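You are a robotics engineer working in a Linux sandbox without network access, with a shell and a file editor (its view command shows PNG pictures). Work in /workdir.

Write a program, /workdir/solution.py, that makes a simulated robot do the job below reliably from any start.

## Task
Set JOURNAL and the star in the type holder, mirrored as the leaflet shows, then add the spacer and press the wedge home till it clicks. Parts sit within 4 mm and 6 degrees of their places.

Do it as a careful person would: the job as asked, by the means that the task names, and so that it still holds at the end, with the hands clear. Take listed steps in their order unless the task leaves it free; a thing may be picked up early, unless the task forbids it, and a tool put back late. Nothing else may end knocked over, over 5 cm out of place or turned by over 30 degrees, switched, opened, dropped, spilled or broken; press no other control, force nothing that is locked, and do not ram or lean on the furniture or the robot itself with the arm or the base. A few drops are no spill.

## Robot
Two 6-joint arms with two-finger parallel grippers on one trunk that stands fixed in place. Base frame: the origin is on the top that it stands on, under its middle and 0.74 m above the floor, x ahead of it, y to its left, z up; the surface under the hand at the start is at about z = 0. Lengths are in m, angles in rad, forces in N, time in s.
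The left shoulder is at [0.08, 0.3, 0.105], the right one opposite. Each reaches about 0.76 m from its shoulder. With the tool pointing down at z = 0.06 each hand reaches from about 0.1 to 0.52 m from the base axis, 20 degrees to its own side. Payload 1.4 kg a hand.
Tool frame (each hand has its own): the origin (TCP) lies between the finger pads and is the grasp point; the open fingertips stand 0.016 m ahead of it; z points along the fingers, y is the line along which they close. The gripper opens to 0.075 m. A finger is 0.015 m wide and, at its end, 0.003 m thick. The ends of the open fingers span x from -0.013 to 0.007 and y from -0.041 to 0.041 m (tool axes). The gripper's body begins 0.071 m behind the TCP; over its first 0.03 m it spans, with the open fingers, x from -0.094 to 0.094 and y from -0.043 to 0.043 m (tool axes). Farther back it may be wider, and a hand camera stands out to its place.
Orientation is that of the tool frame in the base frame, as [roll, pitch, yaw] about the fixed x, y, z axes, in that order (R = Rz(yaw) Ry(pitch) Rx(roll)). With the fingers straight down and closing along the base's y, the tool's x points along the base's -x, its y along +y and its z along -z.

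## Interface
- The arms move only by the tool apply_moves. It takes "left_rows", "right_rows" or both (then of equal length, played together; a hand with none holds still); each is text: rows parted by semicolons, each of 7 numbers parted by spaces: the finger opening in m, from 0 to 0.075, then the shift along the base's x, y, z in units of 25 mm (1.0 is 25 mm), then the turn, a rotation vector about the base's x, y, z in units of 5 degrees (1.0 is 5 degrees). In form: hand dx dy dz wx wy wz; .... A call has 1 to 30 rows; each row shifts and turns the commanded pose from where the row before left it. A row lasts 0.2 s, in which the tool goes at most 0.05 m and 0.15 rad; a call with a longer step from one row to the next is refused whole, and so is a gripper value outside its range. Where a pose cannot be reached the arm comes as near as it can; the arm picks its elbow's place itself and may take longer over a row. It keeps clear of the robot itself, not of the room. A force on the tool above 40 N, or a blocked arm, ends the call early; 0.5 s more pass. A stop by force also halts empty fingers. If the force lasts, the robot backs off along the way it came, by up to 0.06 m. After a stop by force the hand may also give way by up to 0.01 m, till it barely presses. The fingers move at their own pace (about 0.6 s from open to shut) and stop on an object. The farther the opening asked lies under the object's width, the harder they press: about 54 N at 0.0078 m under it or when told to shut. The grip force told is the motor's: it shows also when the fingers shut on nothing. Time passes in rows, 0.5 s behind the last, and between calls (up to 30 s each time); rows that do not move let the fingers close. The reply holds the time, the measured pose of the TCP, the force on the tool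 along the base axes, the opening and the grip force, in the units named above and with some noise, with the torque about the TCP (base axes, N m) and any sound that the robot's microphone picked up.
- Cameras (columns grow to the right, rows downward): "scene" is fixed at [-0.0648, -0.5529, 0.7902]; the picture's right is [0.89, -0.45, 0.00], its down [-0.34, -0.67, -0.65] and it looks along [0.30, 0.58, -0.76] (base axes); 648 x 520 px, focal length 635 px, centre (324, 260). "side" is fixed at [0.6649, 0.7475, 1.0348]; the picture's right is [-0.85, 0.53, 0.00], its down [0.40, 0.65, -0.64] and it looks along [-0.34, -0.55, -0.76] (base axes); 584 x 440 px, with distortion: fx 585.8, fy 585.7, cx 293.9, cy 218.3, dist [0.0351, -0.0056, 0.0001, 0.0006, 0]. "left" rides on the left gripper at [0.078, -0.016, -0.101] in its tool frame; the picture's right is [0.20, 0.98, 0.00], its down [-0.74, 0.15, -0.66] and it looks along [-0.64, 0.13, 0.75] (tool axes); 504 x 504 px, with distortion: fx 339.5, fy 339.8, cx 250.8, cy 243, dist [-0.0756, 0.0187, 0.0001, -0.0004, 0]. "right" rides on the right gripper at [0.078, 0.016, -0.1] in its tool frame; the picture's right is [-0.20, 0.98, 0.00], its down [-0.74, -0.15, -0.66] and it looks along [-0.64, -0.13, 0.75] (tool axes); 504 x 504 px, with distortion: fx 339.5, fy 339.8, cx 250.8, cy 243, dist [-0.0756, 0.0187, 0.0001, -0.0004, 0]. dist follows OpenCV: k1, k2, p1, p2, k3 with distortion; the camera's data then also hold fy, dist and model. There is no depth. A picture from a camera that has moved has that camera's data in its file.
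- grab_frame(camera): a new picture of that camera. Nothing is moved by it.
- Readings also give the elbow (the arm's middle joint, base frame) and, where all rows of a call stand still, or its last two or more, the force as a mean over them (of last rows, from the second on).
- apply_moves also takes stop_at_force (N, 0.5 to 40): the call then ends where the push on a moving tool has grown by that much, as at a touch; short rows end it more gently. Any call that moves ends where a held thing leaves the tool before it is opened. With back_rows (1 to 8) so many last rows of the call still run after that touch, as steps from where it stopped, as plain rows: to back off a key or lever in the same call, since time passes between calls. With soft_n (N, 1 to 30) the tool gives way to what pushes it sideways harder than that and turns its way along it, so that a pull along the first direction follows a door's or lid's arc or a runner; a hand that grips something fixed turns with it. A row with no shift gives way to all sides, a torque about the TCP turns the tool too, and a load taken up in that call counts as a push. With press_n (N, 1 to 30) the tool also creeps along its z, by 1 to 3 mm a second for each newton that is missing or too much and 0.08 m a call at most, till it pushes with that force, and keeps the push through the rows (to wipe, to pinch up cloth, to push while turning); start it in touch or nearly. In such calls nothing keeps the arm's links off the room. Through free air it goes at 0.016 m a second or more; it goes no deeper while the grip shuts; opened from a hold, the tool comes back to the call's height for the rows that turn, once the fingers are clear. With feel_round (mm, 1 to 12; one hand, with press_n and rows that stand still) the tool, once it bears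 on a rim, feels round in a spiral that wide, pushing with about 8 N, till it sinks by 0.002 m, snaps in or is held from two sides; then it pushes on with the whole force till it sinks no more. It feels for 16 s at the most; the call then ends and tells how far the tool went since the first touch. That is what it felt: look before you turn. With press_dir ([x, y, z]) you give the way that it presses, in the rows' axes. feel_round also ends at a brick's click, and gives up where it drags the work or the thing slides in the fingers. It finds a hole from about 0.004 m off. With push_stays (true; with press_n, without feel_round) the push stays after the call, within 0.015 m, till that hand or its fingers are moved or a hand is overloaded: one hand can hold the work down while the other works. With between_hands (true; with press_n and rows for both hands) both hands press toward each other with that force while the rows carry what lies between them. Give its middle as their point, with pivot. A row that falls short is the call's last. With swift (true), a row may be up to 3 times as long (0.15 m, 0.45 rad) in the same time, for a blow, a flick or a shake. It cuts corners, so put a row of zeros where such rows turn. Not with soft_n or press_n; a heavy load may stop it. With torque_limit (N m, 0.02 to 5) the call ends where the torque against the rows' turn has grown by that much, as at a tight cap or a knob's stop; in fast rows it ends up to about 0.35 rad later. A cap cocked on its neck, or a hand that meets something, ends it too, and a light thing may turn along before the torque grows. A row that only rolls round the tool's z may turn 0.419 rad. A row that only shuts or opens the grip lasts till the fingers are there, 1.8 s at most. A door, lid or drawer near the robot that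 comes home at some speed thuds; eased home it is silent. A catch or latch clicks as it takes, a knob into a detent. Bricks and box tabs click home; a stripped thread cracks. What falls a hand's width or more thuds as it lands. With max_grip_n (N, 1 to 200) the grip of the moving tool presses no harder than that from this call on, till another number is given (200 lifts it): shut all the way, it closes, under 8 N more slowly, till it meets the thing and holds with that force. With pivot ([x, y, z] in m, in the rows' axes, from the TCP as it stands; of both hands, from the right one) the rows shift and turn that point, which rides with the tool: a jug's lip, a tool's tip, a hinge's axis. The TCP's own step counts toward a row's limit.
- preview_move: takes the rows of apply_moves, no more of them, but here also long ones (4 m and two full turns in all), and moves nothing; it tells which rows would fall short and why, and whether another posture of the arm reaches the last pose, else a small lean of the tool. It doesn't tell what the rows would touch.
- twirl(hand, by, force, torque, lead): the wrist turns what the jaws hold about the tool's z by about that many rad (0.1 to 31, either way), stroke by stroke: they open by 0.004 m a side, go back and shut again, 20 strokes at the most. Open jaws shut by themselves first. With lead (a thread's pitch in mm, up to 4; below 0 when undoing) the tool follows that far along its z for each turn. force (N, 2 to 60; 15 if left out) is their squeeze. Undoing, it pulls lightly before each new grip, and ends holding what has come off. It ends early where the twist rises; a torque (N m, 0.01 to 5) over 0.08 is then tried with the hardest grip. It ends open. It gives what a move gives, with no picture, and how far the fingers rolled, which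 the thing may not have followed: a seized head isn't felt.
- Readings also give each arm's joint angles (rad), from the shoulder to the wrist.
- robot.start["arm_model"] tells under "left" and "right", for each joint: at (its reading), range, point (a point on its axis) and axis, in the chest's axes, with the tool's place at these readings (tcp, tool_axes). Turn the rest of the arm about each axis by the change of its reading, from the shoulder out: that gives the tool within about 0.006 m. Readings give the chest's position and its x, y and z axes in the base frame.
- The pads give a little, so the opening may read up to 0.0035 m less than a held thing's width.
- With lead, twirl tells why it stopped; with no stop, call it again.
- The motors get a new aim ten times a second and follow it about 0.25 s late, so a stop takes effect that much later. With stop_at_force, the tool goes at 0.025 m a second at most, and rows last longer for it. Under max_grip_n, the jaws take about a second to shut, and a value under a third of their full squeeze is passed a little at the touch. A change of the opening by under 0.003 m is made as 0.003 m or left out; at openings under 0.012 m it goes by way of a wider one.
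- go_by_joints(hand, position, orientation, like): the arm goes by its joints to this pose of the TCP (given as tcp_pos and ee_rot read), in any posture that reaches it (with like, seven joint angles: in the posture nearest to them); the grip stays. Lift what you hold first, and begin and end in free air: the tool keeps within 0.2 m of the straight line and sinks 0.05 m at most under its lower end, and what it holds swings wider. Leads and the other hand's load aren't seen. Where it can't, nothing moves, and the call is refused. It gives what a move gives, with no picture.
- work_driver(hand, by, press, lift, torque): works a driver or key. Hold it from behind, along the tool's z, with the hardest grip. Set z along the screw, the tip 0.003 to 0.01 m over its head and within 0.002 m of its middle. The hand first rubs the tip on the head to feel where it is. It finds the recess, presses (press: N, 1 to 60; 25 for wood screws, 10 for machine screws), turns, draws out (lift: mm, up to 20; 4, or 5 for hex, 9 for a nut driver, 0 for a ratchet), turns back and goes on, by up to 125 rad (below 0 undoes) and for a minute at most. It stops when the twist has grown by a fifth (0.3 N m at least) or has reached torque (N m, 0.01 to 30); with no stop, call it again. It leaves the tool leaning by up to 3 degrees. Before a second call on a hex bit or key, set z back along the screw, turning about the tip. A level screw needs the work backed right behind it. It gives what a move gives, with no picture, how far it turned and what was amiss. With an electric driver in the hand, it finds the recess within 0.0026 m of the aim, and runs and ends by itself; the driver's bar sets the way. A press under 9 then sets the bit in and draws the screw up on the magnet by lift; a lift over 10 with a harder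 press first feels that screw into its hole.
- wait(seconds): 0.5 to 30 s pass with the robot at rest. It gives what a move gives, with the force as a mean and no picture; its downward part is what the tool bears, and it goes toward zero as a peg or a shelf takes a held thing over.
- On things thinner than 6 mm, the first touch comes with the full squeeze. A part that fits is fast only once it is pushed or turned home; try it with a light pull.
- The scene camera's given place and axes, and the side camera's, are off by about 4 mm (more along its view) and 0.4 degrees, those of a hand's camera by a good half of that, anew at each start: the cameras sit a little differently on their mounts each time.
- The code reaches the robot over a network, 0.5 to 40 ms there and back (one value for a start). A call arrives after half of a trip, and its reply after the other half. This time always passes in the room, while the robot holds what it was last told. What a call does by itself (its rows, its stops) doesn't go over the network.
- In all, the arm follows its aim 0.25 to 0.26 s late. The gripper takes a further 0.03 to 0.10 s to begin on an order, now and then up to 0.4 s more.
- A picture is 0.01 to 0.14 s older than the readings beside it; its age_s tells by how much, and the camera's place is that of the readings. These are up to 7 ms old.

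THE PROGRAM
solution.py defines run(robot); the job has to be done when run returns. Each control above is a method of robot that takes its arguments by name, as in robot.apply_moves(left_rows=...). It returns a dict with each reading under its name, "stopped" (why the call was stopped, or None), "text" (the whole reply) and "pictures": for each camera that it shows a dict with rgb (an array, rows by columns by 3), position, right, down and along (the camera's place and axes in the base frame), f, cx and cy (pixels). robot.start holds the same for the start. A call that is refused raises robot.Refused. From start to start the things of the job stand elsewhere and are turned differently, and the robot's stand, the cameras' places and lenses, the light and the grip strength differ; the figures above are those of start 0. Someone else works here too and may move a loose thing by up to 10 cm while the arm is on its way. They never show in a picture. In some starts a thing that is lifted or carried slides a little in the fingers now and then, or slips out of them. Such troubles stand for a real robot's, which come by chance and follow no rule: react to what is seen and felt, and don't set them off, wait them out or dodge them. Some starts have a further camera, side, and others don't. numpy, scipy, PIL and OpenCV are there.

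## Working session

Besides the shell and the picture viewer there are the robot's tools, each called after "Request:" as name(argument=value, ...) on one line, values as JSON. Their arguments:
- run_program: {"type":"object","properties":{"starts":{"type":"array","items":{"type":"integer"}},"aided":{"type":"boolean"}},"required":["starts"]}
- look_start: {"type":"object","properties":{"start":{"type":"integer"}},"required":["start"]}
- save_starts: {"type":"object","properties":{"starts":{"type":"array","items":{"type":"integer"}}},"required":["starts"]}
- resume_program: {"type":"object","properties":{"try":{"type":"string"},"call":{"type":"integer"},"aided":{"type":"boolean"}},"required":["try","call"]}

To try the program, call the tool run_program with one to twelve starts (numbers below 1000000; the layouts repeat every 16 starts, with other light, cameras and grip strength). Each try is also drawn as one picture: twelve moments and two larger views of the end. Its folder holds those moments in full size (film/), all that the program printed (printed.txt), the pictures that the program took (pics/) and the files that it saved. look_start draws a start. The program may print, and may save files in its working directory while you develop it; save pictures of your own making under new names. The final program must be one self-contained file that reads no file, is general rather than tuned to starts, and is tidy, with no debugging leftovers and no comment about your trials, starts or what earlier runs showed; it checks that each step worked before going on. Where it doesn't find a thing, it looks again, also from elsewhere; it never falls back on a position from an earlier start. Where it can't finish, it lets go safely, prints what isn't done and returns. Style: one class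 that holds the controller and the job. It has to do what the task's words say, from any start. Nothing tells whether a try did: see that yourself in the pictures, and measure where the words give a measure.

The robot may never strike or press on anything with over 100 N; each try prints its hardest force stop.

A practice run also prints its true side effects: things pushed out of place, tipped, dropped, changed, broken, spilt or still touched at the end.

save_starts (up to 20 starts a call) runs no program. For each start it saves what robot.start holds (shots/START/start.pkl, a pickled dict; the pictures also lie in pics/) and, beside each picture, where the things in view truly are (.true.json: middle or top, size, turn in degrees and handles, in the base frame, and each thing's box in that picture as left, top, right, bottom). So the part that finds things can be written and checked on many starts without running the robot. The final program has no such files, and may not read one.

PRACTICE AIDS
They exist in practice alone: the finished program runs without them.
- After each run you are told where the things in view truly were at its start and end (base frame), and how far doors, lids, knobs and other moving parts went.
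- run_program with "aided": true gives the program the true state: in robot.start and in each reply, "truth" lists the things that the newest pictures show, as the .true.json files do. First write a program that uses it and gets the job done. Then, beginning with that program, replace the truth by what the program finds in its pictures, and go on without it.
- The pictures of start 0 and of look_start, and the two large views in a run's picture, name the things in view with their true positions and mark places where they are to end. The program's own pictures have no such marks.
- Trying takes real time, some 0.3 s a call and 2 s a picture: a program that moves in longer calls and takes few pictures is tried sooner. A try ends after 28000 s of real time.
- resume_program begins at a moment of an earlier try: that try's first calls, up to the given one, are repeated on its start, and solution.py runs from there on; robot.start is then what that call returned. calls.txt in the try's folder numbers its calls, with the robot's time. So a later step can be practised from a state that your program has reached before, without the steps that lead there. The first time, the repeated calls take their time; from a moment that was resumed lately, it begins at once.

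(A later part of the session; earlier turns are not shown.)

```bash
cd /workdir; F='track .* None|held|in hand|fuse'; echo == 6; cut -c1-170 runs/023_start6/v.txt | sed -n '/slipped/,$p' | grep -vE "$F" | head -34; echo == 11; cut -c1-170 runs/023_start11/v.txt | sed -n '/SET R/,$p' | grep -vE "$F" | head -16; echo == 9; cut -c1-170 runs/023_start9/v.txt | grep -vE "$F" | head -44
```

```text
== 6
Trouble (set R): it slipped out
#379 t443 -- end set R from 360
#379 t443  examine brass [0.231, -0.067]
#397 t463  examine brass [0.293, -0.151]
#400 t467  identify [0.28, -0.171] None 
#403 t472  identify [0.283, -0.177] None 
#403 t472   decide False [('R', 0.77, 0.72), ('R', 0.77, 0.72), ('R', 0.72, 0.72), ('R', 0.71, 0.66)] 
#410 t488  identify [0.288, -0.156] None 
#410 t488   track R False (0.49, 1.0, 151)
#410 t488   decide True [('R', 0.71, 0.66), ('R', 0.65, 0.65), ('R', 0.6, 0.55), ('R', 0.57, 0.53)] ('vs truth [-11.  -9.   2.] 5 tilt 180/90', 'table')
#410 t488 -- end find R from 379
#413 t493 -- end check J from 410
#463 t493 plan R right table lean -37 -> 52  tip [0.6 0.  0.8] camside -0.0 [0.39 0.17] 23.6s 50
#488 t538 -- end set R from 413
#488 t538  examine brass [0.391, 0.174]
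#493 t548  identify [0.388, 0.179] None 
#496 t553  identify [0.391, 0.182] None 
#496 t553   decide False [('R', 0.69, 0.64), ('R', 0.67, 0.62), ('R', 0.64, 0.64), ('R', 0.62, 0.62)] 
#502 t567  identify [0.392, 0.165] None 
#502 t567   decide False [('R', 0.7, 0.65), ('R', 0.68, 0.63), ('R', 0.67, 0.67), ('R', 0.65, 0.65)] 
#507 t580  identify [0.384, 0.183] None 
#507 t580   decide False [('R', 0.67, 0.62), ('R', 0.66, 0.61), ('R', 0.62, 0.62), ('R', 0.61, 0.61)] 
#510 t588  identify [0.391, 0.18] None 
#510 t588   track R False (0.54, 1.0, 125)
#510 t588   decide True [('R', 0.67, 0.62), ('R', 0.66, 0.61), ('R', 0.61, 0.61), ('R', 0.61, 0.61)] ('vs truth [-4. -9. -1.] -4 tilt 180/180', 'table')
#510 t588 -- end find R from 488
#526 t588 plan R left table lean 52 -> -38  tip [-0.8  0.   0.6] camside -0.1 [0.39 0.29] 16.8s 16
#530 t606   track R False (0.47, 1.0, 155)
#530 t606   track R False (0.52, 1.0, 153)
Trouble (set R): it isn't where it was
#530 t606 -- end set R from 510
#530 t606  examine brass [0.391, 0.179]
#533 t609  identify [0.392, 0.181] None 
#536 t614  identify [0.388, 0.179] None 
== 11
#707 t806 SET R [0.4 0.  0.  0.  0.  0. ]
#707 t806 -- end set R from 675
#782 t806 plan N left table lean 0 -> -0  tip [ 0.  4. -1.] camside 0.4 [0.15 0.02] 19.1s 75
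#802 t840 -- end set N from 707
#813 t840 plan N right holder lean 30 -> 30  tip [2.2 0.  4.2] camside -0.9  2.5s 11
#818 t851   track N False (0.38, 1.0, 265)
Trouble (set N): the right arm can't reach the pose
#818 t851 -- end set N from 802
#822 t851 plan N right holder lean 30 -> 30  tip [2.2 0.  4.2] camside -0.9  1.7s 4
Trouble (set N): the right arm can't reach the pose
#825 t853 -- end set N from 818
#829 t853 plan N right holder lean 30 -> 30  tip [2.2 0.  4.2] camside -0.9  1.6s 4
Trouble (set N): the right arm can't reach the pose
#832 t855 -- end set N from 825
#836 t855 plan N right holder lean 30 -> 30  tip [2.2 0.  4.2] camside -0.9  1.6s 4
Trouble (set N): the right arm can't reach the pose
== 9
#38 t46 survey done; outward [70, 70] vs truth [ -2.   4. -12.] 2 tilt 0/0 | vs truth [   6.    8. -133.] -0 tilt 0/0
#38 t46 -- end survey the table from 0
#38 t46  examine brass [0.421, 0.529]
#41 t50  identify [0.403, 0.53] N vs truth [-9.  6. -1.] 2 tilt 0/0
#41 t50  examine brass [0.313, 0.514]
#44 t52  identify [0.296, 0.512] U vs truth [-8.  6. -0.] 1 tilt 0/0
#44 t52  examine brass [0.453, 0.35]
#47 t54  identify [0.48, 0.25] star vs truth [-4. 12. -1.] 1 tilt 0/0
#47 t54  identify [0.437, 0.352] A vs truth [-7.  9. -1.] 2 tilt 0/0
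#47 t54  examine brass [0.558, 0.311]
#50 t58  identify [0.571, 0.309] L vs truth [-5. 11. -1.] 1 tilt 0/0
#50 t58  examine brass [0.135, -0.014]
#53 t62  identify [0.123, -0.027] R vs truth [-2. -0. -0.] 1 tilt 0/0
#53 t62  examine brass [0.153, -0.178]
#56 t64  identify [0.145, -0.189] O vs truth [ 2.  1. -0.] 1 tilt 0/0
#56 t64  examine brass [-0.074, 0.047]
#59 t72  identify [-0.083, 0.036] J vs truth [-1. -1. -1.] 2 tilt 0/0
#59 t72 -- end find J from 38
#59 t72  examine red [0.203, -0.085]
Trouble (find wedge): the left arm finds no free way
#61 t72 -- end find wedge from 59
#61 t72  examine red [0.203, -0.085]
#67 t98   decide True [('wedge', 0.87, 0.82), ('wedge', 0.87, 0.82), ('wedge', 0.82, 0.82), ('wedge', 0.82, 0.82)] ('vs truth [1. 5. 0.] -171 tilt 90/90', 'table')
#67 t98 -- end find wedge from 61
#67 t98  examine grey [0.033, -0.14]
#73 t110   decide True [('spacer', 0.89, 0.84), ('spacer', 0.85, 0.85)] ('vs truth [-2. -2. -1.] 1 tilt 0/0', 'table')
#73 t110 -- end find spacer from 67
#89 t110 plan J left table lean -22 -> -22  tip [ 0.   3.3 -2.5] camside 0.9 [0.21 0.02] 10.5s 16
Trouble (set J): the left arm finds no free way
#89 t110 -- end set J from 73
#133 t110 plan J left table lean -30 -> -30  tip [ 0.   3.  -2.9] camside 0.8 [0.36 0.17] 20.8s 44
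Trouble (set J): the left arm finds no free way
#133 t110 -- end set J from 89
#213 t110 plan J left table lean 30 -> 30  tip [ 0.   3.  -2.9] camside -0.9 [0.24 0.02] 31.2s 80
Trouble (set J): the left arm finds no free way
#213 t110 -- end set J from 133
#311 t110 plan J left table lean -37 -> -38  tip [ 0.  -0.6 -0.8] camside -0.5 [0.36 0.44] 35.6s 98
Trouble (set J): the left arm finds no free way
#311 t110 -- end set J from 213
#336 t110 plan J left table lean 37 -> 38  tip [ 0.   3.8 -1.6] camside -0.7 [0.12 0.05] 13.1s 25
Trouble (set J): the left arm finds no free way
#336 t110 -- end set J from 311
#358 t110 plan J left table lean -15 -> -15  tip [ 0.   3.6 -2. ] camside 0.8 [0.21 0.02] 11.1s 22
Trouble (set J): the left arm finds no free way
```

```bash
cd /workdir && wc -l src/*.py && cat src/a_head.py
```

```text
   514 src/a_head.py
   138 src/b_find.py
   118 src/c_arm.py
  1024 src/d_class.py
   129 src/z_debug.py
  1923 total
"""Sets JOURNAL, the star, the spacer and the wedge in the type holder.

The hand cameras fit edge models of the holder and the parts. One Kalman filter takes these fits
and learns both where the things are and how far each arm truly lies from its readings.
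"""
import collections
import contextlib
import functools
import itertools
import re
from types import SimpleNamespace

import cv2
import numpy as np
from scipy.spatial import ConvexHull, KDTree
from scipy.spatial.distance import cdist
from scipy.spatial.transform import Rotation

MM = 1e-3
DEG = np.pi / 180
UP = np.array([0.0, 0.0, 1.0])
HANDS = ("left", "right")

# The line in the leaflet's order, with each part's size (mm) along the channel, across it and up.
# A part's frame lies in its middle and, once the part is set, parallel to the holder's frame.
SIZES = {
    "J": (14.9, 25, 23), "O": (22.3, 25, 23), "U": (19.9, 25, 23), "R": (18.6, 25, 23),
    "N": (21, 25, 23), "A": (23.5, 25, 23), "L": (16.4, 25, 23), "star": (24.7, 25, 23),
    "spacer": (13, 25, 19), "wedge": (16, 25, 30),
}
COLOURS = {name: {"spacer": "grey", "wedge": "red"}.get(name, "brass") for name in SIZES}
LARGEST_BLOB = {"brass": 3500, "red": 1600, "grey": 1000}  # square mm
LEAST_MATCH = collections.defaultdict(lambda: 0.55, spacer=0.45, wedge=0.45)  # share of edges that a fit has to find
REVERSIBLE = ("O", "N", "spacer", "wedge")  # the same after half a turn
GLYPH_PIXEL = 0.7 * MM
# Outlines (x y x y ... in mm) of the mirrored faces; a second outline is a hole.
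GLYPHS = {
@GLYPHS@
}

# Holder frame: on the table under the channel's middle, x to the first letter, y to the handle.
FLOOR, RAIL_TOP = 14 * MM, 23 * MM
CHANNEL = (97.5 * MM, 13 * MM)  # half length and half width
# The holder's plate, rails, stops and handle, each as its middle and half its size in mm.
HOLDER_BLOCKS = [
    ((0, 0, 7), (117, 37, 7)), ((0, 19, 11.5), (109.3, 6, 11.5)), ((0, -19, 11.5), (109.3, 6, 11.5)),
    ((103.4, 0, 11.5), (5.9, 13, 11.5)), ((-103.4, 0, 11.5), (5.9, 13, 11.5)), ((0, 96, 11), (11, 60, 11)),
]

# Marks for the coarse search: height, colour class, weight and a rectangle x0 x1 y0 y1, all in m.
HOLDER_MARKS = [
    (0.017, "grey", 1.0, -0.11, 0.11, -0.03, 0.03), (0.017, "mat", -2.0, -0.115, 0.115, -0.035, 0.035),
    (0.017, "brown", 1.5, -0.009, 0.009, 0.07, 0.152), (0.017, "mat", -0.5, -0.009, 0.009, 0.04, 0.152),
    (0.017, "mat", 0.4, -0.12, 0.12, -0.06, -0.042), (0.017, "mat", 0.2, -0.12, -0.02, 0.042, 0.06),
    (0.017, "mat", 0.2, 0.02, 0.12, 0.042, 0.06), (0.017, "mat", 0.25, 0.122, 0.14, -0.035, 0.035),
    (0.017, "mat", 0.25, -0.14, -0.122, -0.035, 0.035),
]
# Leaflet frame: under the middle of its lower edge, y to where its board leans.
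LEAFLET_SIZE, LEAFLET_LEAN = (0.42, 0.297), 26 * DEG
LEAFLET_MARKS = [(0.0, "mat", 1.0, -0.21, 0.21, -0.025, -0.005)] + [
    (z, colour, weight, x0, x1, z * np.tan(LEAFLET_LEAN) - 0.005, z * np.tan(LEAFLET_LEAN) + 0.005)
    for z in (0.015, 0.06, 0.12, 0.18, 0.25)
    for colour, weight, x0, x1 in (
        ("paper", 0.3, -0.205, 0.205), ("mat", -1.0, -0.205, 0.205), ("print", 0.3, -0.18, 0.18),
        ("mat", 0.15, -0.24, -0.215), ("mat", 0.15, 0.215, 0.24))
]

# A finger in the tool's frame (mm, y counted from its pad): the edges of its outline in the hand's
# camera, and its cross-sections as z, the x of its back and its thickness.
FINGER_EDGES = [((-9.5, -0.35, 11), (-48.8, 2.2, -32)), ((6, 3.3, 13), (6, 7.4, -10)), ((6.2, 8.6, -14), (6.2, 22, -46))]
FINGER_SECTIONS = [(16.2, -4, 3), (-12, -31, 8), (-62, -76, 28)]
FINGER_FRONT = 7
FINGERTIP = np.array([1.5, 0, 16.2]) * MM

# Points at the height of the table's top, on which its outline is mapped.
GROUND = np.dstack(np.mgrid[-0.6:1.4:0.01, -1.3:1.3:0.01, 0:1][..., 0])

WIDE_OPEN = 0.075
HOVER = 50 * MM  # how high the hand stays above the pose at which it takes or leaves a part
# Balls (x, y, z, radius) for the robot's pole and its foot.
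POLE = np.array([(0, 0, z, 0.025) for z in np.arange(0.06, 0.9, 0.025)])
FOOT = [(0, 0, 0.02, 0.056), (0, 0, 0.06, 0.04)]

# Each arm's errors in the filter, as mean and standard deviation: joint offsets, sag per N m of weight,
# backlash, joint errors that change with the posture, the pose of its base and the pose of its camera.
ARM_ERRORS = np.concatenate([
    np.array([[0, 0, 0, 0, 0, 0], [2, 2, 2, 2, 2, 2]]) * DEG,
    np.array([[0, 0.1, 0.1, 0.8, 0.8, 0], [0, 0.1, 0.15, 0.4, 0.4, 0.5]]) * DEG,
    np.array([[-0.12, 0, 0, 0, 0, 0], [0.06, 0.02, 0.02, 0.04, 0.08, 0.15]]) * DEG,
    np.array([[0, 0, 0, 0, 0, 0], [0.1, 0.08, 0.12, 0.25, 0.25, 0.3]]) * DEG,
    np.array([[0, 0, 0, 0, 0, 0], [1.5 * MM, 1.5 * MM, 1.5 * MM, 0.3 * DEG, 0.3 * DEG, 0]]),
    np.array([[0, 0, 0, 0, 0, 0], [1.5 * MM, 1.5 * MM, 3 * MM, 0.25 * DEG, 0.25 * DEG, 0.25 * DEG]]),
], 1)
OFFSET, SAG, BACKLASH, DRIFT, BASE, MOUNT = (slice(first, first + 6) for first in range(0, 36, 6))
FRICTION = np.array([0.13, 0.24, 0.27, 0.18, 0.21, 0.25]) * 0.8 * DEG  # how far a joint trails its command
STIFFNESS = np.array([80, 80, 80, 10, 10, 10])  # N m for each rad that a joint is off its command


# ---------------------------------------------------------------------------------------- geometry

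def turn(axis, angle):
    """Rotation matrices about the x (0), y (1) or z (2) axis; the angle may be an array."""
    angle = np.asarray(angle, float)
    i, j = (axis + 1) % 3, (axis + 2) % 3
    matrix = np.zeros(angle.shape + (3, 3))
    matrix[..., axis, axis] = 1
    matrix[..., i, i] = matrix[..., j, j] = np.cos(angle)
    matrix[..., j, i] = np.sin(angle)
    matrix[..., i, j] = -np.sin(angle)
    return matrix


def pose(rotation=np.eye(3), position=(0, 0, 0)):
    rotation, position = np.asarray(rotation, float), np.asarray(position, float)
    matrix = np.zeros(np.broadcast_shapes(rotation.shape[:-2], position.shape[:-1]) + (4, 4))
    matrix[..., :3, :3], matrix[..., :3, 3], matrix[..., 3, 3] = rotation, position, 1
    return matrix


def shift(x=0.0, y=0.0, z=0.0):
    return pose(position=(x, y, z))


def inverse(matrix):
    back = matrix[..., :3, :3].swapaxes(-1, -2)
    return pose(back, -(back @ matrix[..., :3, 3:])[..., 0])


def carry(matrix, points):
    """Points moved by a pose, or by each of several poses."""
    origin = matrix[:3, 3] if matrix.ndim == 2 else matrix[..., None, :3, 3]
    return np.asarray(points) @ matrix[..., :3, :3].swapaxes(-1, -2) + origin


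def twist(vector):
    """The pose of a shift and a rotation vector."""
    rotation = Rotation.from_rotvec(np.array(vector[..., 3:]).reshape(-1, 3)).as_matrix()
    return pose(rotation.reshape(vector.shape[:-1] + (3, 3)), vector[..., :3])


def untwist(matrix):
    rotation = Rotation.from_matrix(matrix[..., :3, :3].reshape(-1, 3, 3)).as_rotvec()
    return np.concatenate([matrix[..., :3, 3], rotation.reshape(matrix.shape[:-2] + (3,))], -1)


def nudged(matrix, vector):
    """A pose shifted, and turned about its own origin, along the axes of its parent frame."""
    return pose(twist(vector)[..., :3, :3] @ matrix[..., :3, :3], matrix[..., :3, 3] + vector[..., :3])


def difference(goal, start):
    """The vector by which start has to be nudged to become goal."""
    rotation = goal[..., :3, :3] @ start[..., :3, :3].swapaxes(-1, -2)
    return untwist(pose(rotation, goal[..., :3, 3] - start[..., :3, 3]))


def length(vectors):
    return np.linalg.norm(vectors, axis=-1)


def spread(x, y, z, about_x, about_y, about_z):
    """Standard deviations of a pose, from mm and degrees."""
    return np.array([x * MM, y * MM, z * MM, about_x * DEG, about_y * DEG, about_z * DEG])


def pointing(heading, lean=0.0):
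    """The tool turned down with its camera looking along heading, the fingers leaning that way."""
    return turn(2, heading) @ turn(1, np.pi - np.asarray(lean))


def squared(matrix, axis):
    """The pose turned by the least that lays one of its own axes along this axis of its parent frame."""
    own = np.abs(matrix[axis, :3]).argmax()
    correction = Rotation.align_vectors(np.eye(3)[axis] * np.sign(matrix[axis, own]), matrix[:3, own])[0]
    return pose(correction.as_matrix() @ matrix[:3, :3], matrix[:3, 3])


def corners(half, middle=(0, 0, 0)):
    return np.array(list(itertools.product((-1, 1), repeat=3))) * half + middle


def box_distance(points, frame, half):
    outside = np.abs(carry(inverse(frame), points)) - half
    return length(np.maximum(outside, 0)) + np.minimum(outside.max(-1), 0)


def faces_of(points):
    return np.unique(ConvexHull(points).equations.round(7), axis=0)


def hidden(points, eye, faces):
    """Whether a convex solid lies between the points and the eye."""
    height = points @ faces[:, :3].T + faces[:, 3] + 0.2 * MM
    rate = (eye - points) @ faces[:, :3].T
    crossing = -height / np.where(np.abs(rate) < 1e-12, 1e-12, rate)
    return np.where(rate < 0, crossing, 0).max(1).clip(0) < np.where(rate >= 0, crossing, 1).min(1)


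# ------------------------------------------------------------------------------------------ models

def edge_model(segments, spacing):
    """Points along segments (start, end, whether its left side is the bright one)."""
    points, directions, bright = [], [], []
    for start, end, flag in segments:
        step = np.subtract(end, start)
        count = max(1, int(length(step) / spacing))
        for share in (np.arange(count) + 0.5) / count:
            points.append(start + share * step)
            directions.append(step / length(step))
            bright.append(flag)
    return SimpleNamespace(points=np.array(points), directions=np.array(directions), bright=np.array(bright, bool))


def glyph_outlines(name):
    return [np.array(text.split(), float).reshape(-1, 2) * MM for text in GLYPHS.get(name, ())]


def part_model(name):
    x, y, z = np.array(SIZES[name]) / 2
    levels, marks = [(x, y, -z), (x, y, z)], []
    if name == "wedge":
        levels = [(5.7, 10.65, -z), (x + 0.15, y + 0.15, 3.2 - z), (x + 0.15, y + 0.15, z)]
        marks = [((-4 * side, rib + 0.7 * side, z), (4 * side, rib + 0.7 * side, z))
                 for rib in np.arange(-2, 3) * 3.95 for side in (1, -1)]
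    if name in GLYPHS:
        levels = [(x, y, 1.2 - z), (x + 0.35, y + 0.35, z - 1.5), (x - 0.4, y - 0.4, z - 0.7)]
    rings = np.array(levels)[:, None] * [(1, 1, 1), (-1, 1, 1), (-1, -1, 1), (1, -1, 1)]
    plain = [(ring[i - 1], ring[i]) for ring in (rings[:1] if name in GLYPHS else rings) for i in range(4)]
    plain += [pair for low, high in zip(rings, rings[1:]) for pair in zip(low, high) if length(pair[1] - pair[0]) > 2]
    if name in GLYPHS:
        loops = [rings[1], rings[2, ::-1]] + [np.c_[line / MM, np.full(len(line), z + 0.4)] for line in glyph_outlines(name)]
        marks = [(loop[i - 1], loop[i]) for loop in loops for i in range(len(loop))]
    model = edge_model([(np.array(a) * MM, np.array(b) * MM, bright)
                        for bright, lines in enumerate((plain, marks)) for a, b in lines], 1.5 * MM)
    model.half, model.hull = np.array([x, y, z]) * MM, rings.reshape(-1, 3) * MM
    model.solids = [faces_of(model.hull)]
    return model


def place_of(name):
    """The part's pose in the holder: the leaflet spreads the line evenly over the channel."""
    widths = np.array([size[0] for size in SIZES.values()]) * MM
    gap, index = (2 * CHANNEL[0] - widths.sum()) / (len(widths) + 1), list(SIZES).index(name)
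    along = CHANNEL[0] - widths[:index].sum() - widths[index] / 2 - (index + 1) * gap
    return shift(along, 0, FLOOR + SIZES[name][2] * MM / 2)


def twins_of(name):
    """The turns that leave the part looking the same."""
    turns = [np.eye(3), turn(2, np.pi), turn(0, np.pi), turn(1, np.pi)]
    return pose(turns[:4 if name == "spacer" else 2 if name in REVERSIBLE else 1])


def grasps_of(model):
    """Poses of the tool in the part's frame, on two faces or on two opposite edges, and a cost for a thin hold."""
    tips = np.array(list(itertools.product((-4, 0, 4, 8), [0], (-5, -3.5, -2.5, -1, 1)))) * MM
    holds = (pose(turn(1, np.arange(-45, 46, 7.5) * DEG))[:, None] @ pose(position=tips - FINGERTIP)).reshape(-1, 4, 4)
    pads = carry(holds, np.array([(x, 0, z) for z in np.arange(15, -8, -2) for x in np.arange(6, z - 20, -2)]) * MM)
    tools, costs = [], []
    for resting in restings():
        x, y, z = model.half @ np.abs(resting)
        for skew, breadth, penalty in ((0, x, 0), (np.arctan2(x, y), 3 * MM, 3)):
            touching = np.all(np.abs(pads) < np.array([breadth, y, z]) - 0.5 * MM, -1)
            count = touching.sum(1)
            lever = length(np.einsum("gp,gpi->gi", touching, pads)) / count.clip(1)
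            firm = count >= (11 if skew else 8)
            tools += list(pose(resting @ turn(2, skew)) @ holds[firm])
            costs += list(penalty + 30 / count[firm] + (lever[firm] / (10 * MM)) ** 2)
    return np.array(tools), np.array(costs)


def holder_model():
    (reach, width), floor, top = np.array(CHANNEL) / MM, FLOOR / MM, RAIL_TOP / MM
    lines = []
    for side in (1, -1):
        for x, y, z in ((116.6, 36.8, floor - 0.5), (109.3, 25.1, top), (109.3, 25.1, floor), (reach, width, floor)):
            lines += [((-x, side * y, z), (x, side * y, z)), ((side * x, -y, z), (side * x, y, z))]
        lines += [((-109, side * (width + 1), top), (109, side * (width + 1), top)),
                  ((-reach, side * width, top - 1), (reach, side * width, top - 1)),
                  ((side * reach, -width, top), (side * reach, width, top)),
                  ((95.5, -31 + side * 4.3, floor), (81, -31, floor))]
    lines += [((x, -26.7, floor), (x, -35.3, floor)) for x in (32.4, 74.6, 95.5)]
    model = edge_model([(np.array(a) * MM, np.array(b) * MM, False) for a, b in lines], 3 * MM)
    blocks = [((116.6, 36.8, floor / 2 - 0.3), (0, 0, floor / 2)), ((9.5, 43, 9.5), (0, 112, 11))]
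    model.solids = [faces_of(corners(half, middle) * MM) for half, middle in blocks]
    for side in (1, -1):
        profile = ((width, 0), (width, top - 1), (width + 1, top), (25.1, top), (25.1, 0))
        model.solids.append(faces_of(np.array([(x, side * y, z) for x in (-109.3, 109.3) for y, z in profile]) * MM))
        stop = corners(((109.3 - reach) / 2, width, top / 2), (side * (109.3 + reach) / 2, 0, top / 2))
        model.solids.append(faces_of(stop * MM))
    return model


def with_handle(model, eye):
    """The holder's edge model with the outline of its round handle as seen from the eye."""
    axis = np.array([0, 0, 11 * MM])
    toward = (eye - axis) * [1, 0, 1]
    distance = np.linalg.norm(toward)
    toward /= distance
    segments = []
    for side, (radius, near, far) in itertools.product((1, -1), ((11, 72, 152), (4.7, 42, 62))):
        sine = radius * MM / distance
        rim = axis + radius * MM * (toward * sine + side * np.sqrt(1 - sine ** 2) * toward[::-1] * [1, 0, -1])
        segments.append((rim + [0, near * MM, 0], rim + [0, far * MM, 0], False))
    handle = edge_model(segments, 3 * MM)
    return SimpleNamespace(**{key: np.concatenate([getattr(model, key), value]) for key, value in vars(handle).items()})


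def on_finger(points, side, opening):
    return (np.array(points) * MM + [0, opening / 2, 0]) * [1, side, 1]


def finger_model(opening):
    return edge_model([(*on_finger(edge, side, opening), False) for edge in FINGER_EDGES for side in (1, -1)], 1.5 * MM)


def hand_hulls(opening):
    """The corners of convex solids that hold the fingers and the gripper's body."""
    rings = [[(x, y, z) for x in (back - 0.5, FINGER_FRONT + 0.5) for y in (0, thickness + 0.5)]
             for z, back, thickness in FINGER_SECTIONS]
    fingers = [on_finger(low + high, side, opening) for low, high in zip(rings, rings[1:]) for side in (1, -1)]
    return fingers + [corners((51, 70, 23), (-43, 0, -78)) * MM]


def hand_balls(opening, camera_side):
    """Balls that stand for the hand: x, y, z in the tool's frame, radius, and the berth that the robot gives them."""
    levels = np.array(FINGER_SECTIONS)[::-1].T
    finger = []
    for z in (16.2, 11, 4, -5, -16, -30, -46):
        back, thickness = np.interp(z, levels[0], levels[1]), np.interp(z, levels[0], levels[2])
        finger += [(x, y, z) for x in (FINGER_FRONT, back) for y in (0, thickness if x > 0 else 3)]
        finger += [((back + FINGER_FRONT) / 2, thickness, z)]
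    balls = [(*point, 0, 15) for side in (1, -1) for point in on_finger(finger, side, opening) / MM]
    balls += [(x, y, -76, 16, 28) for x in (-79, -44, -8) for y in (-30, 0, 30)]
    balls += [(-94, y, -62, 0, 28) for y in (-30, 0, 30)]
    balls += [(x, camera_side * 16 + y, z, 0, 3) for x, z in ((86, -93), (100, -109.5)) for y in (-18, 18)]
    balls += [(84, camera_side * 16, -110, 15, 3), (50, 0, -112, 16, 3), (15, 0, -108, 16, 3), (-44, 0, -120, 34, 3)]
    return np.array(balls) * MM


@functools.cache
def glyph_picture(name):
    """The face of a letter as a small picture, with y growing along the rows."""
    size = (np.array(SIZES[name][:2]) - 1.6) * MM // GLYPH_PIXEL
    picture = np.zeros((int(size[1]) * 8, int(size[0]) * 8), np.uint8)
    cv2.fillPoly(picture, [np.int32(8 * line / GLYPH_PIXEL + 4 * size) for line in glyph_outlines(name)], 255)
    return cv2.GaussianBlur(cv2.resize(picture, np.int32(size), interpolation=cv2.INTER_AREA).astype("f4"), (0, 0), 0.6)


def restings():
    """The 24 ways in which a block's axes can lie along the axes of another frame."""
    return Rotation.create_group("O").as_matrix().round()


# ---------------------------------------------------------------------------------------- pictures

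def project(picture, points):
    """Pixels of points given in the camera's frame."""
    depth = np.maximum(points[..., 2], 1e-3)
    x, y = points[..., 0] / depth, points[..., 1] / depth
    k1, k2, p1, p2, k3 = picture.get("dist", np.zeros(5))
    square = np.minimum(x * x + y * y, 2.0)
    scale = 1 + square * (k1 + square * (k2 + square * k3))
    u = x * scale + 2 * p1 * x * y + p2 * (square + 2 * x * x)
    v = y * scale + p1 * (square + 2 * y * y) + 2 * p2 * x * y
    return np.stack([picture["cx"] + picture["f"] * u, picture["cy"] + picture.get("fy", picture["f"]) * v], -1)


def ray(picture, pixels):
    """The unit rays through pixels in the camera's frame."""
    lens = np.array([[picture["f"], 0, picture["cx"]], [0, picture.get("fy", picture["f"]), picture["cy"]], [0, 0, 1]])
    flat = cv2.undistortPoints(pixels.reshape(-1, 1, 2).copy(), lens, np.array(picture.get("dist", np.zeros(5)), float))
    directions = np.insert(flat.reshape(pixels.shape), 2, 1, axis=-1)
    return directions / length(directions)[..., None]


def camera_of(picture):
    left, _, right = np.linalg.svd(np.array([picture[axis] for axis in ("right", "down", "along")]).T)
    return pose(left @ right, picture["position"])


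def sample(image, pixels):
    """The image at these pixels, and zero beyond its border."""
    grid = np.float32(pixels.clip(-1e4, 1e4))
    if grid.ndim == 2:
        return cv2.remap(image, grid[None], None, cv2.INTER_LINEAR)[0]
    return cv2.remap(image, grid, None, cv2.INTER_LINEAR)


def colour_classes(rgb, usable):
    """Masks of the colours that matter, told by how they differ from the green of the table."""
    smooth = cv2.GaussianBlur(np.float32(rgb), (0, 0), 1.0)
    logs = np.log(smooth + 3)
    red, blue, light = logs[..., 0] - logs[..., 1], logs[..., 2] - logs[..., 1], logs[..., 1]
    green = usable & (red < -0.15) & (blue < -0.03) & (blue > -0.5)
    table_seen = green.sum() > 500
    red, blue, light = (layer - np.median(layer[green if table_seen else usable]) for layer in (red, blue, light))
    neutral = (red > 0.2) & (red < 0.8) & (blue > -0.1)
    rough = cv2.blur(np.abs(light - cv2.GaussianBlur(light, (0, 0), 3)), (15, 15))
    classes = {
        "mat": (np.abs(red) < 0.2) & (np.abs(blue) < 0.25) & table_seen,
        "grey": neutral & (blue > 0.05),
        "paper": neutral & (light > 0.15),
        "print": neutral & (light > -0.2) & (rough > 0.035),
        "brown": (red > 0.45) & (blue < 0.1) & (blue > -0.6) & (light < 0),
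        "brass": (blue < -0.22) & (red > 0.1) & (red - blue > 0.55) & (red < 1.2),
        "red": (red > 0.9) & (blue > -0.15),
    }
    return {name: np.float32(mask & usable) for name, mask in classes.items()}


def edge_steps(image, pixels, normals, bright, reach, keep):
    """Offsets and strengths of the clearest colour steps along the normals through the pixels."""
    across = np.arange(-reach - 2.5, reach + 2.51, 0.5)
    tangents = normals[:, ::-1] * [1, -1]
    lines = pixels[:, None] + normals[:, None] * across[:, None]
    profile = np.mean([sample(image, lines + tangents[:, None] * along) for along in (-1.5, 0, 1.5)], 0)
    slope = (2 * (profile[:, 3:-1] - profile[:, 1:-3]) + profile[:, 4:] - profile[:, :-4]) / 4
    size = np.where(bright[:, None], slope.mean(-1).clip(0), np.sqrt((slope ** 2).mean(-1)))
    before, at, after = size[:, :-2], size[:, 1:-1], size[:, 2:]
    level = profile[:, 3:-3].mean(-1) + 0.2 * image[::8, ::8].mean()
    peaks = np.where((at > before) & (at >= after), at / level, 0)
    offsets = across[3:-3] + 0.25 * (before - after) / np.minimum(before - 2 * at + after, -1e-6)
    best = np.argsort(-peaks, 1)[:, :keep]
    strength = np.take_along_axis(peaks, best, 1) ** 2
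    return np.take_along_axis(offsets, best, 1), strength / (strength + 0.05 ** 2)


def align(jacobian, offsets, strengths, guess, prior, prior_mean, widths):
    """The pose step that lays model points on colour steps, with softly chosen, narrowing matches."""
    for width in widths:
        weights = strengths * np.exp(-0.5 * ((offsets - (jacobian @ guess)[:, None]) / width) ** 2)
        total = weights.sum(1)
        aims = (weights * offsets).sum(1) / np.maximum(total, 1e-12)
        trust = 0.3 * total / (total + 0.15) / width ** 2
        information, pull = jacobian.T @ (jacobian * trust[:, None]), jacobian.T @ (trust * aims)
        guess = np.linalg.solve(information + prior, pull + prior @ prior_mean)
    match = (strengths * np.exp(-0.5 * (offsets - (jacobian @ guess)[:, None]) ** 2)).max(1)
    return SimpleNamespace(step=guess, information=information, pull=pull, score=match.mean())


def fit_edges(view, model, guess, covariance, solids=(), tries=6):
    """Fits an edge model near a guess of its pose in the camera's frame.

    Solids that may hide it come as pairs of a pose in the camera's frame and their faces.
    The result holds the pose, how well it matches, and what the picture alone says with its covariance.
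    """
    random = np.random.default_rng(0)
    prior, place, result = np.linalg.inv(covariance), guess, None
    for stage in range(3):
        points = carry(place, model.points)
        pixels = project(view.picture, points)
        along = project(view.picture, carry(place, model.points + model.directions * MM)) - pixels
        inside = (points[:, 2] > 0.03) & (np.hypot(points[:, 0], points[:, 1]) < 1.3 * points[:, 2])
        shown = np.ones(len(points), bool)
        for frame, faces in solids:
            frame = inverse(place if frame is None else frame)
            shown &= ~hidden(carry(frame, points), frame[:3, 3], faces)
        seen = shown & inside & (sample(view.depth, pixels) > points[:, 2])
        if seen.sum() < 20:
            return None
        pixels, own = pixels[seen], model.points[seen]
        normals = along[seen, ::-1] * [1, -1] / np.linalg.norm(along[seen], axis=1, keepdims=True).clip(1e-9)
        moved = project(view.picture, carry(place @ twist(np.eye(6) * 1e-5), own))
        jacobian = ((moved - pixels) * normals).sum(-1).T / 1e-5
        doubt = np.sqrt(np.mean(np.sum(jacobian @ covariance * jacobian, 1)))
        reach = (int(np.clip(2.5 * doubt + 3, 5, 36)), 6 if doubt > 4 else 4, 3)[stage]
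        offsets, strengths = edge_steps(view.image, pixels, normals, model.bright[seen], reach, 4 + reach // 7)
        widths = np.geomspace(max(reach / 4.5, 1), 0.8 if stage == 2 else 1.1, 5 + reach // 6)
        starts = [np.zeros(6)]
        if reach > 4:
            scatter = np.linalg.cholesky(np.linalg.inv(prior + jacobian.T @ jacobian / len(own) * (5 / reach) ** 2))
            starts += [scatter @ random.normal(size=6) for _ in range(tries if stage == 0 else tries // 4)]
        home = -untwist(inverse(guess) @ place)
        result = max((align(jacobian, offsets, strengths, start, prior, home, widths) for start in starts),
                     key=lambda fit: fit.score - 0.001 * (fit.step - home) @ prior @ (fit.step - home))
        anchor, place = place, place @ twist(result.step)
    loose = np.diag(spread(30, 30, 30, 20, 20, 20) ** -2.0)
    result.covariance = np.linalg.inv(result.information + loose)
    result.measured = anchor @ twist(result.covariance @ (result.pull + loose @ result.step))
    result.pose, result.count, result.share = place, len(own), seen.sum() / shown.sum()
    result.pixels = project(view.picture, carry(place, own))
    return result


def coarse_search(views, marks, pixel=0.005):
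    """The level pose on the table at which the marks agree best with the views' colours, and its score."""
    xs, ys = np.arange(-0.35, 1.05, pixel), np.arange(-1.0, 1.0, pixel)
    maps = {}
    for height in {mark[0] for mark in marks}:
        grid = np.stack([*np.meshgrid(xs, ys), np.full((len(ys), len(xs)), height)], -1)
        pixels = [project(view.picture, carry(inverse(view.camera), grid)) for view in views]
        cover = sum(sample(view.free, at) for view, at in zip(views, pixels)).clip(1)
        for colour in {mark[1] for mark in marks if mark[0] == height}:
            maps[height, colour] = sum(sample(view.colours[colour], at) for view, at in zip(views, pixels)) / cover
    radius = int(np.abs([mark[3:] for mark in marks]).max() * 1.3 / pixel)
    offsets = np.stack(np.meshgrid(*[np.arange(-radius, radius + 1) * pixel] * 2), -1)
    within = np.hypot(*np.meshgrid(xs, ys)) < 0.9

    def best_at(heading):
        x, y = np.moveaxis(offsets @ turn(2, heading)[:2, :2], -1, 0)
        kernels = {key: np.zeros(x.shape, "f4") for key in maps}
        for height, colour, weight, x0, x1, y0, y1 in marks:
            area = (x >= x0) & (x <= x1) & (y >= y0) & (y <= y1)
            kernels[height, colour] += area * np.float32(weight / area.sum())
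        score = within * sum(cv2.filter2D(maps[key], -1, kernels[key], borderType=cv2.BORDER_CONSTANT) for key in maps)
        row, column = np.unravel_index(score.argmax(), score.shape)
        return score.max(), heading, xs[column], ys[row]

    rough = max(best_at(heading) for heading in np.arange(0, 360, 10) * DEG)
    score, heading, x, y = max(best_at(rough[1] + offset) for offset in np.arange(-6, 7, 2) * DEG)
    return pose(turn(2, heading), (x, y, 0)), score
```

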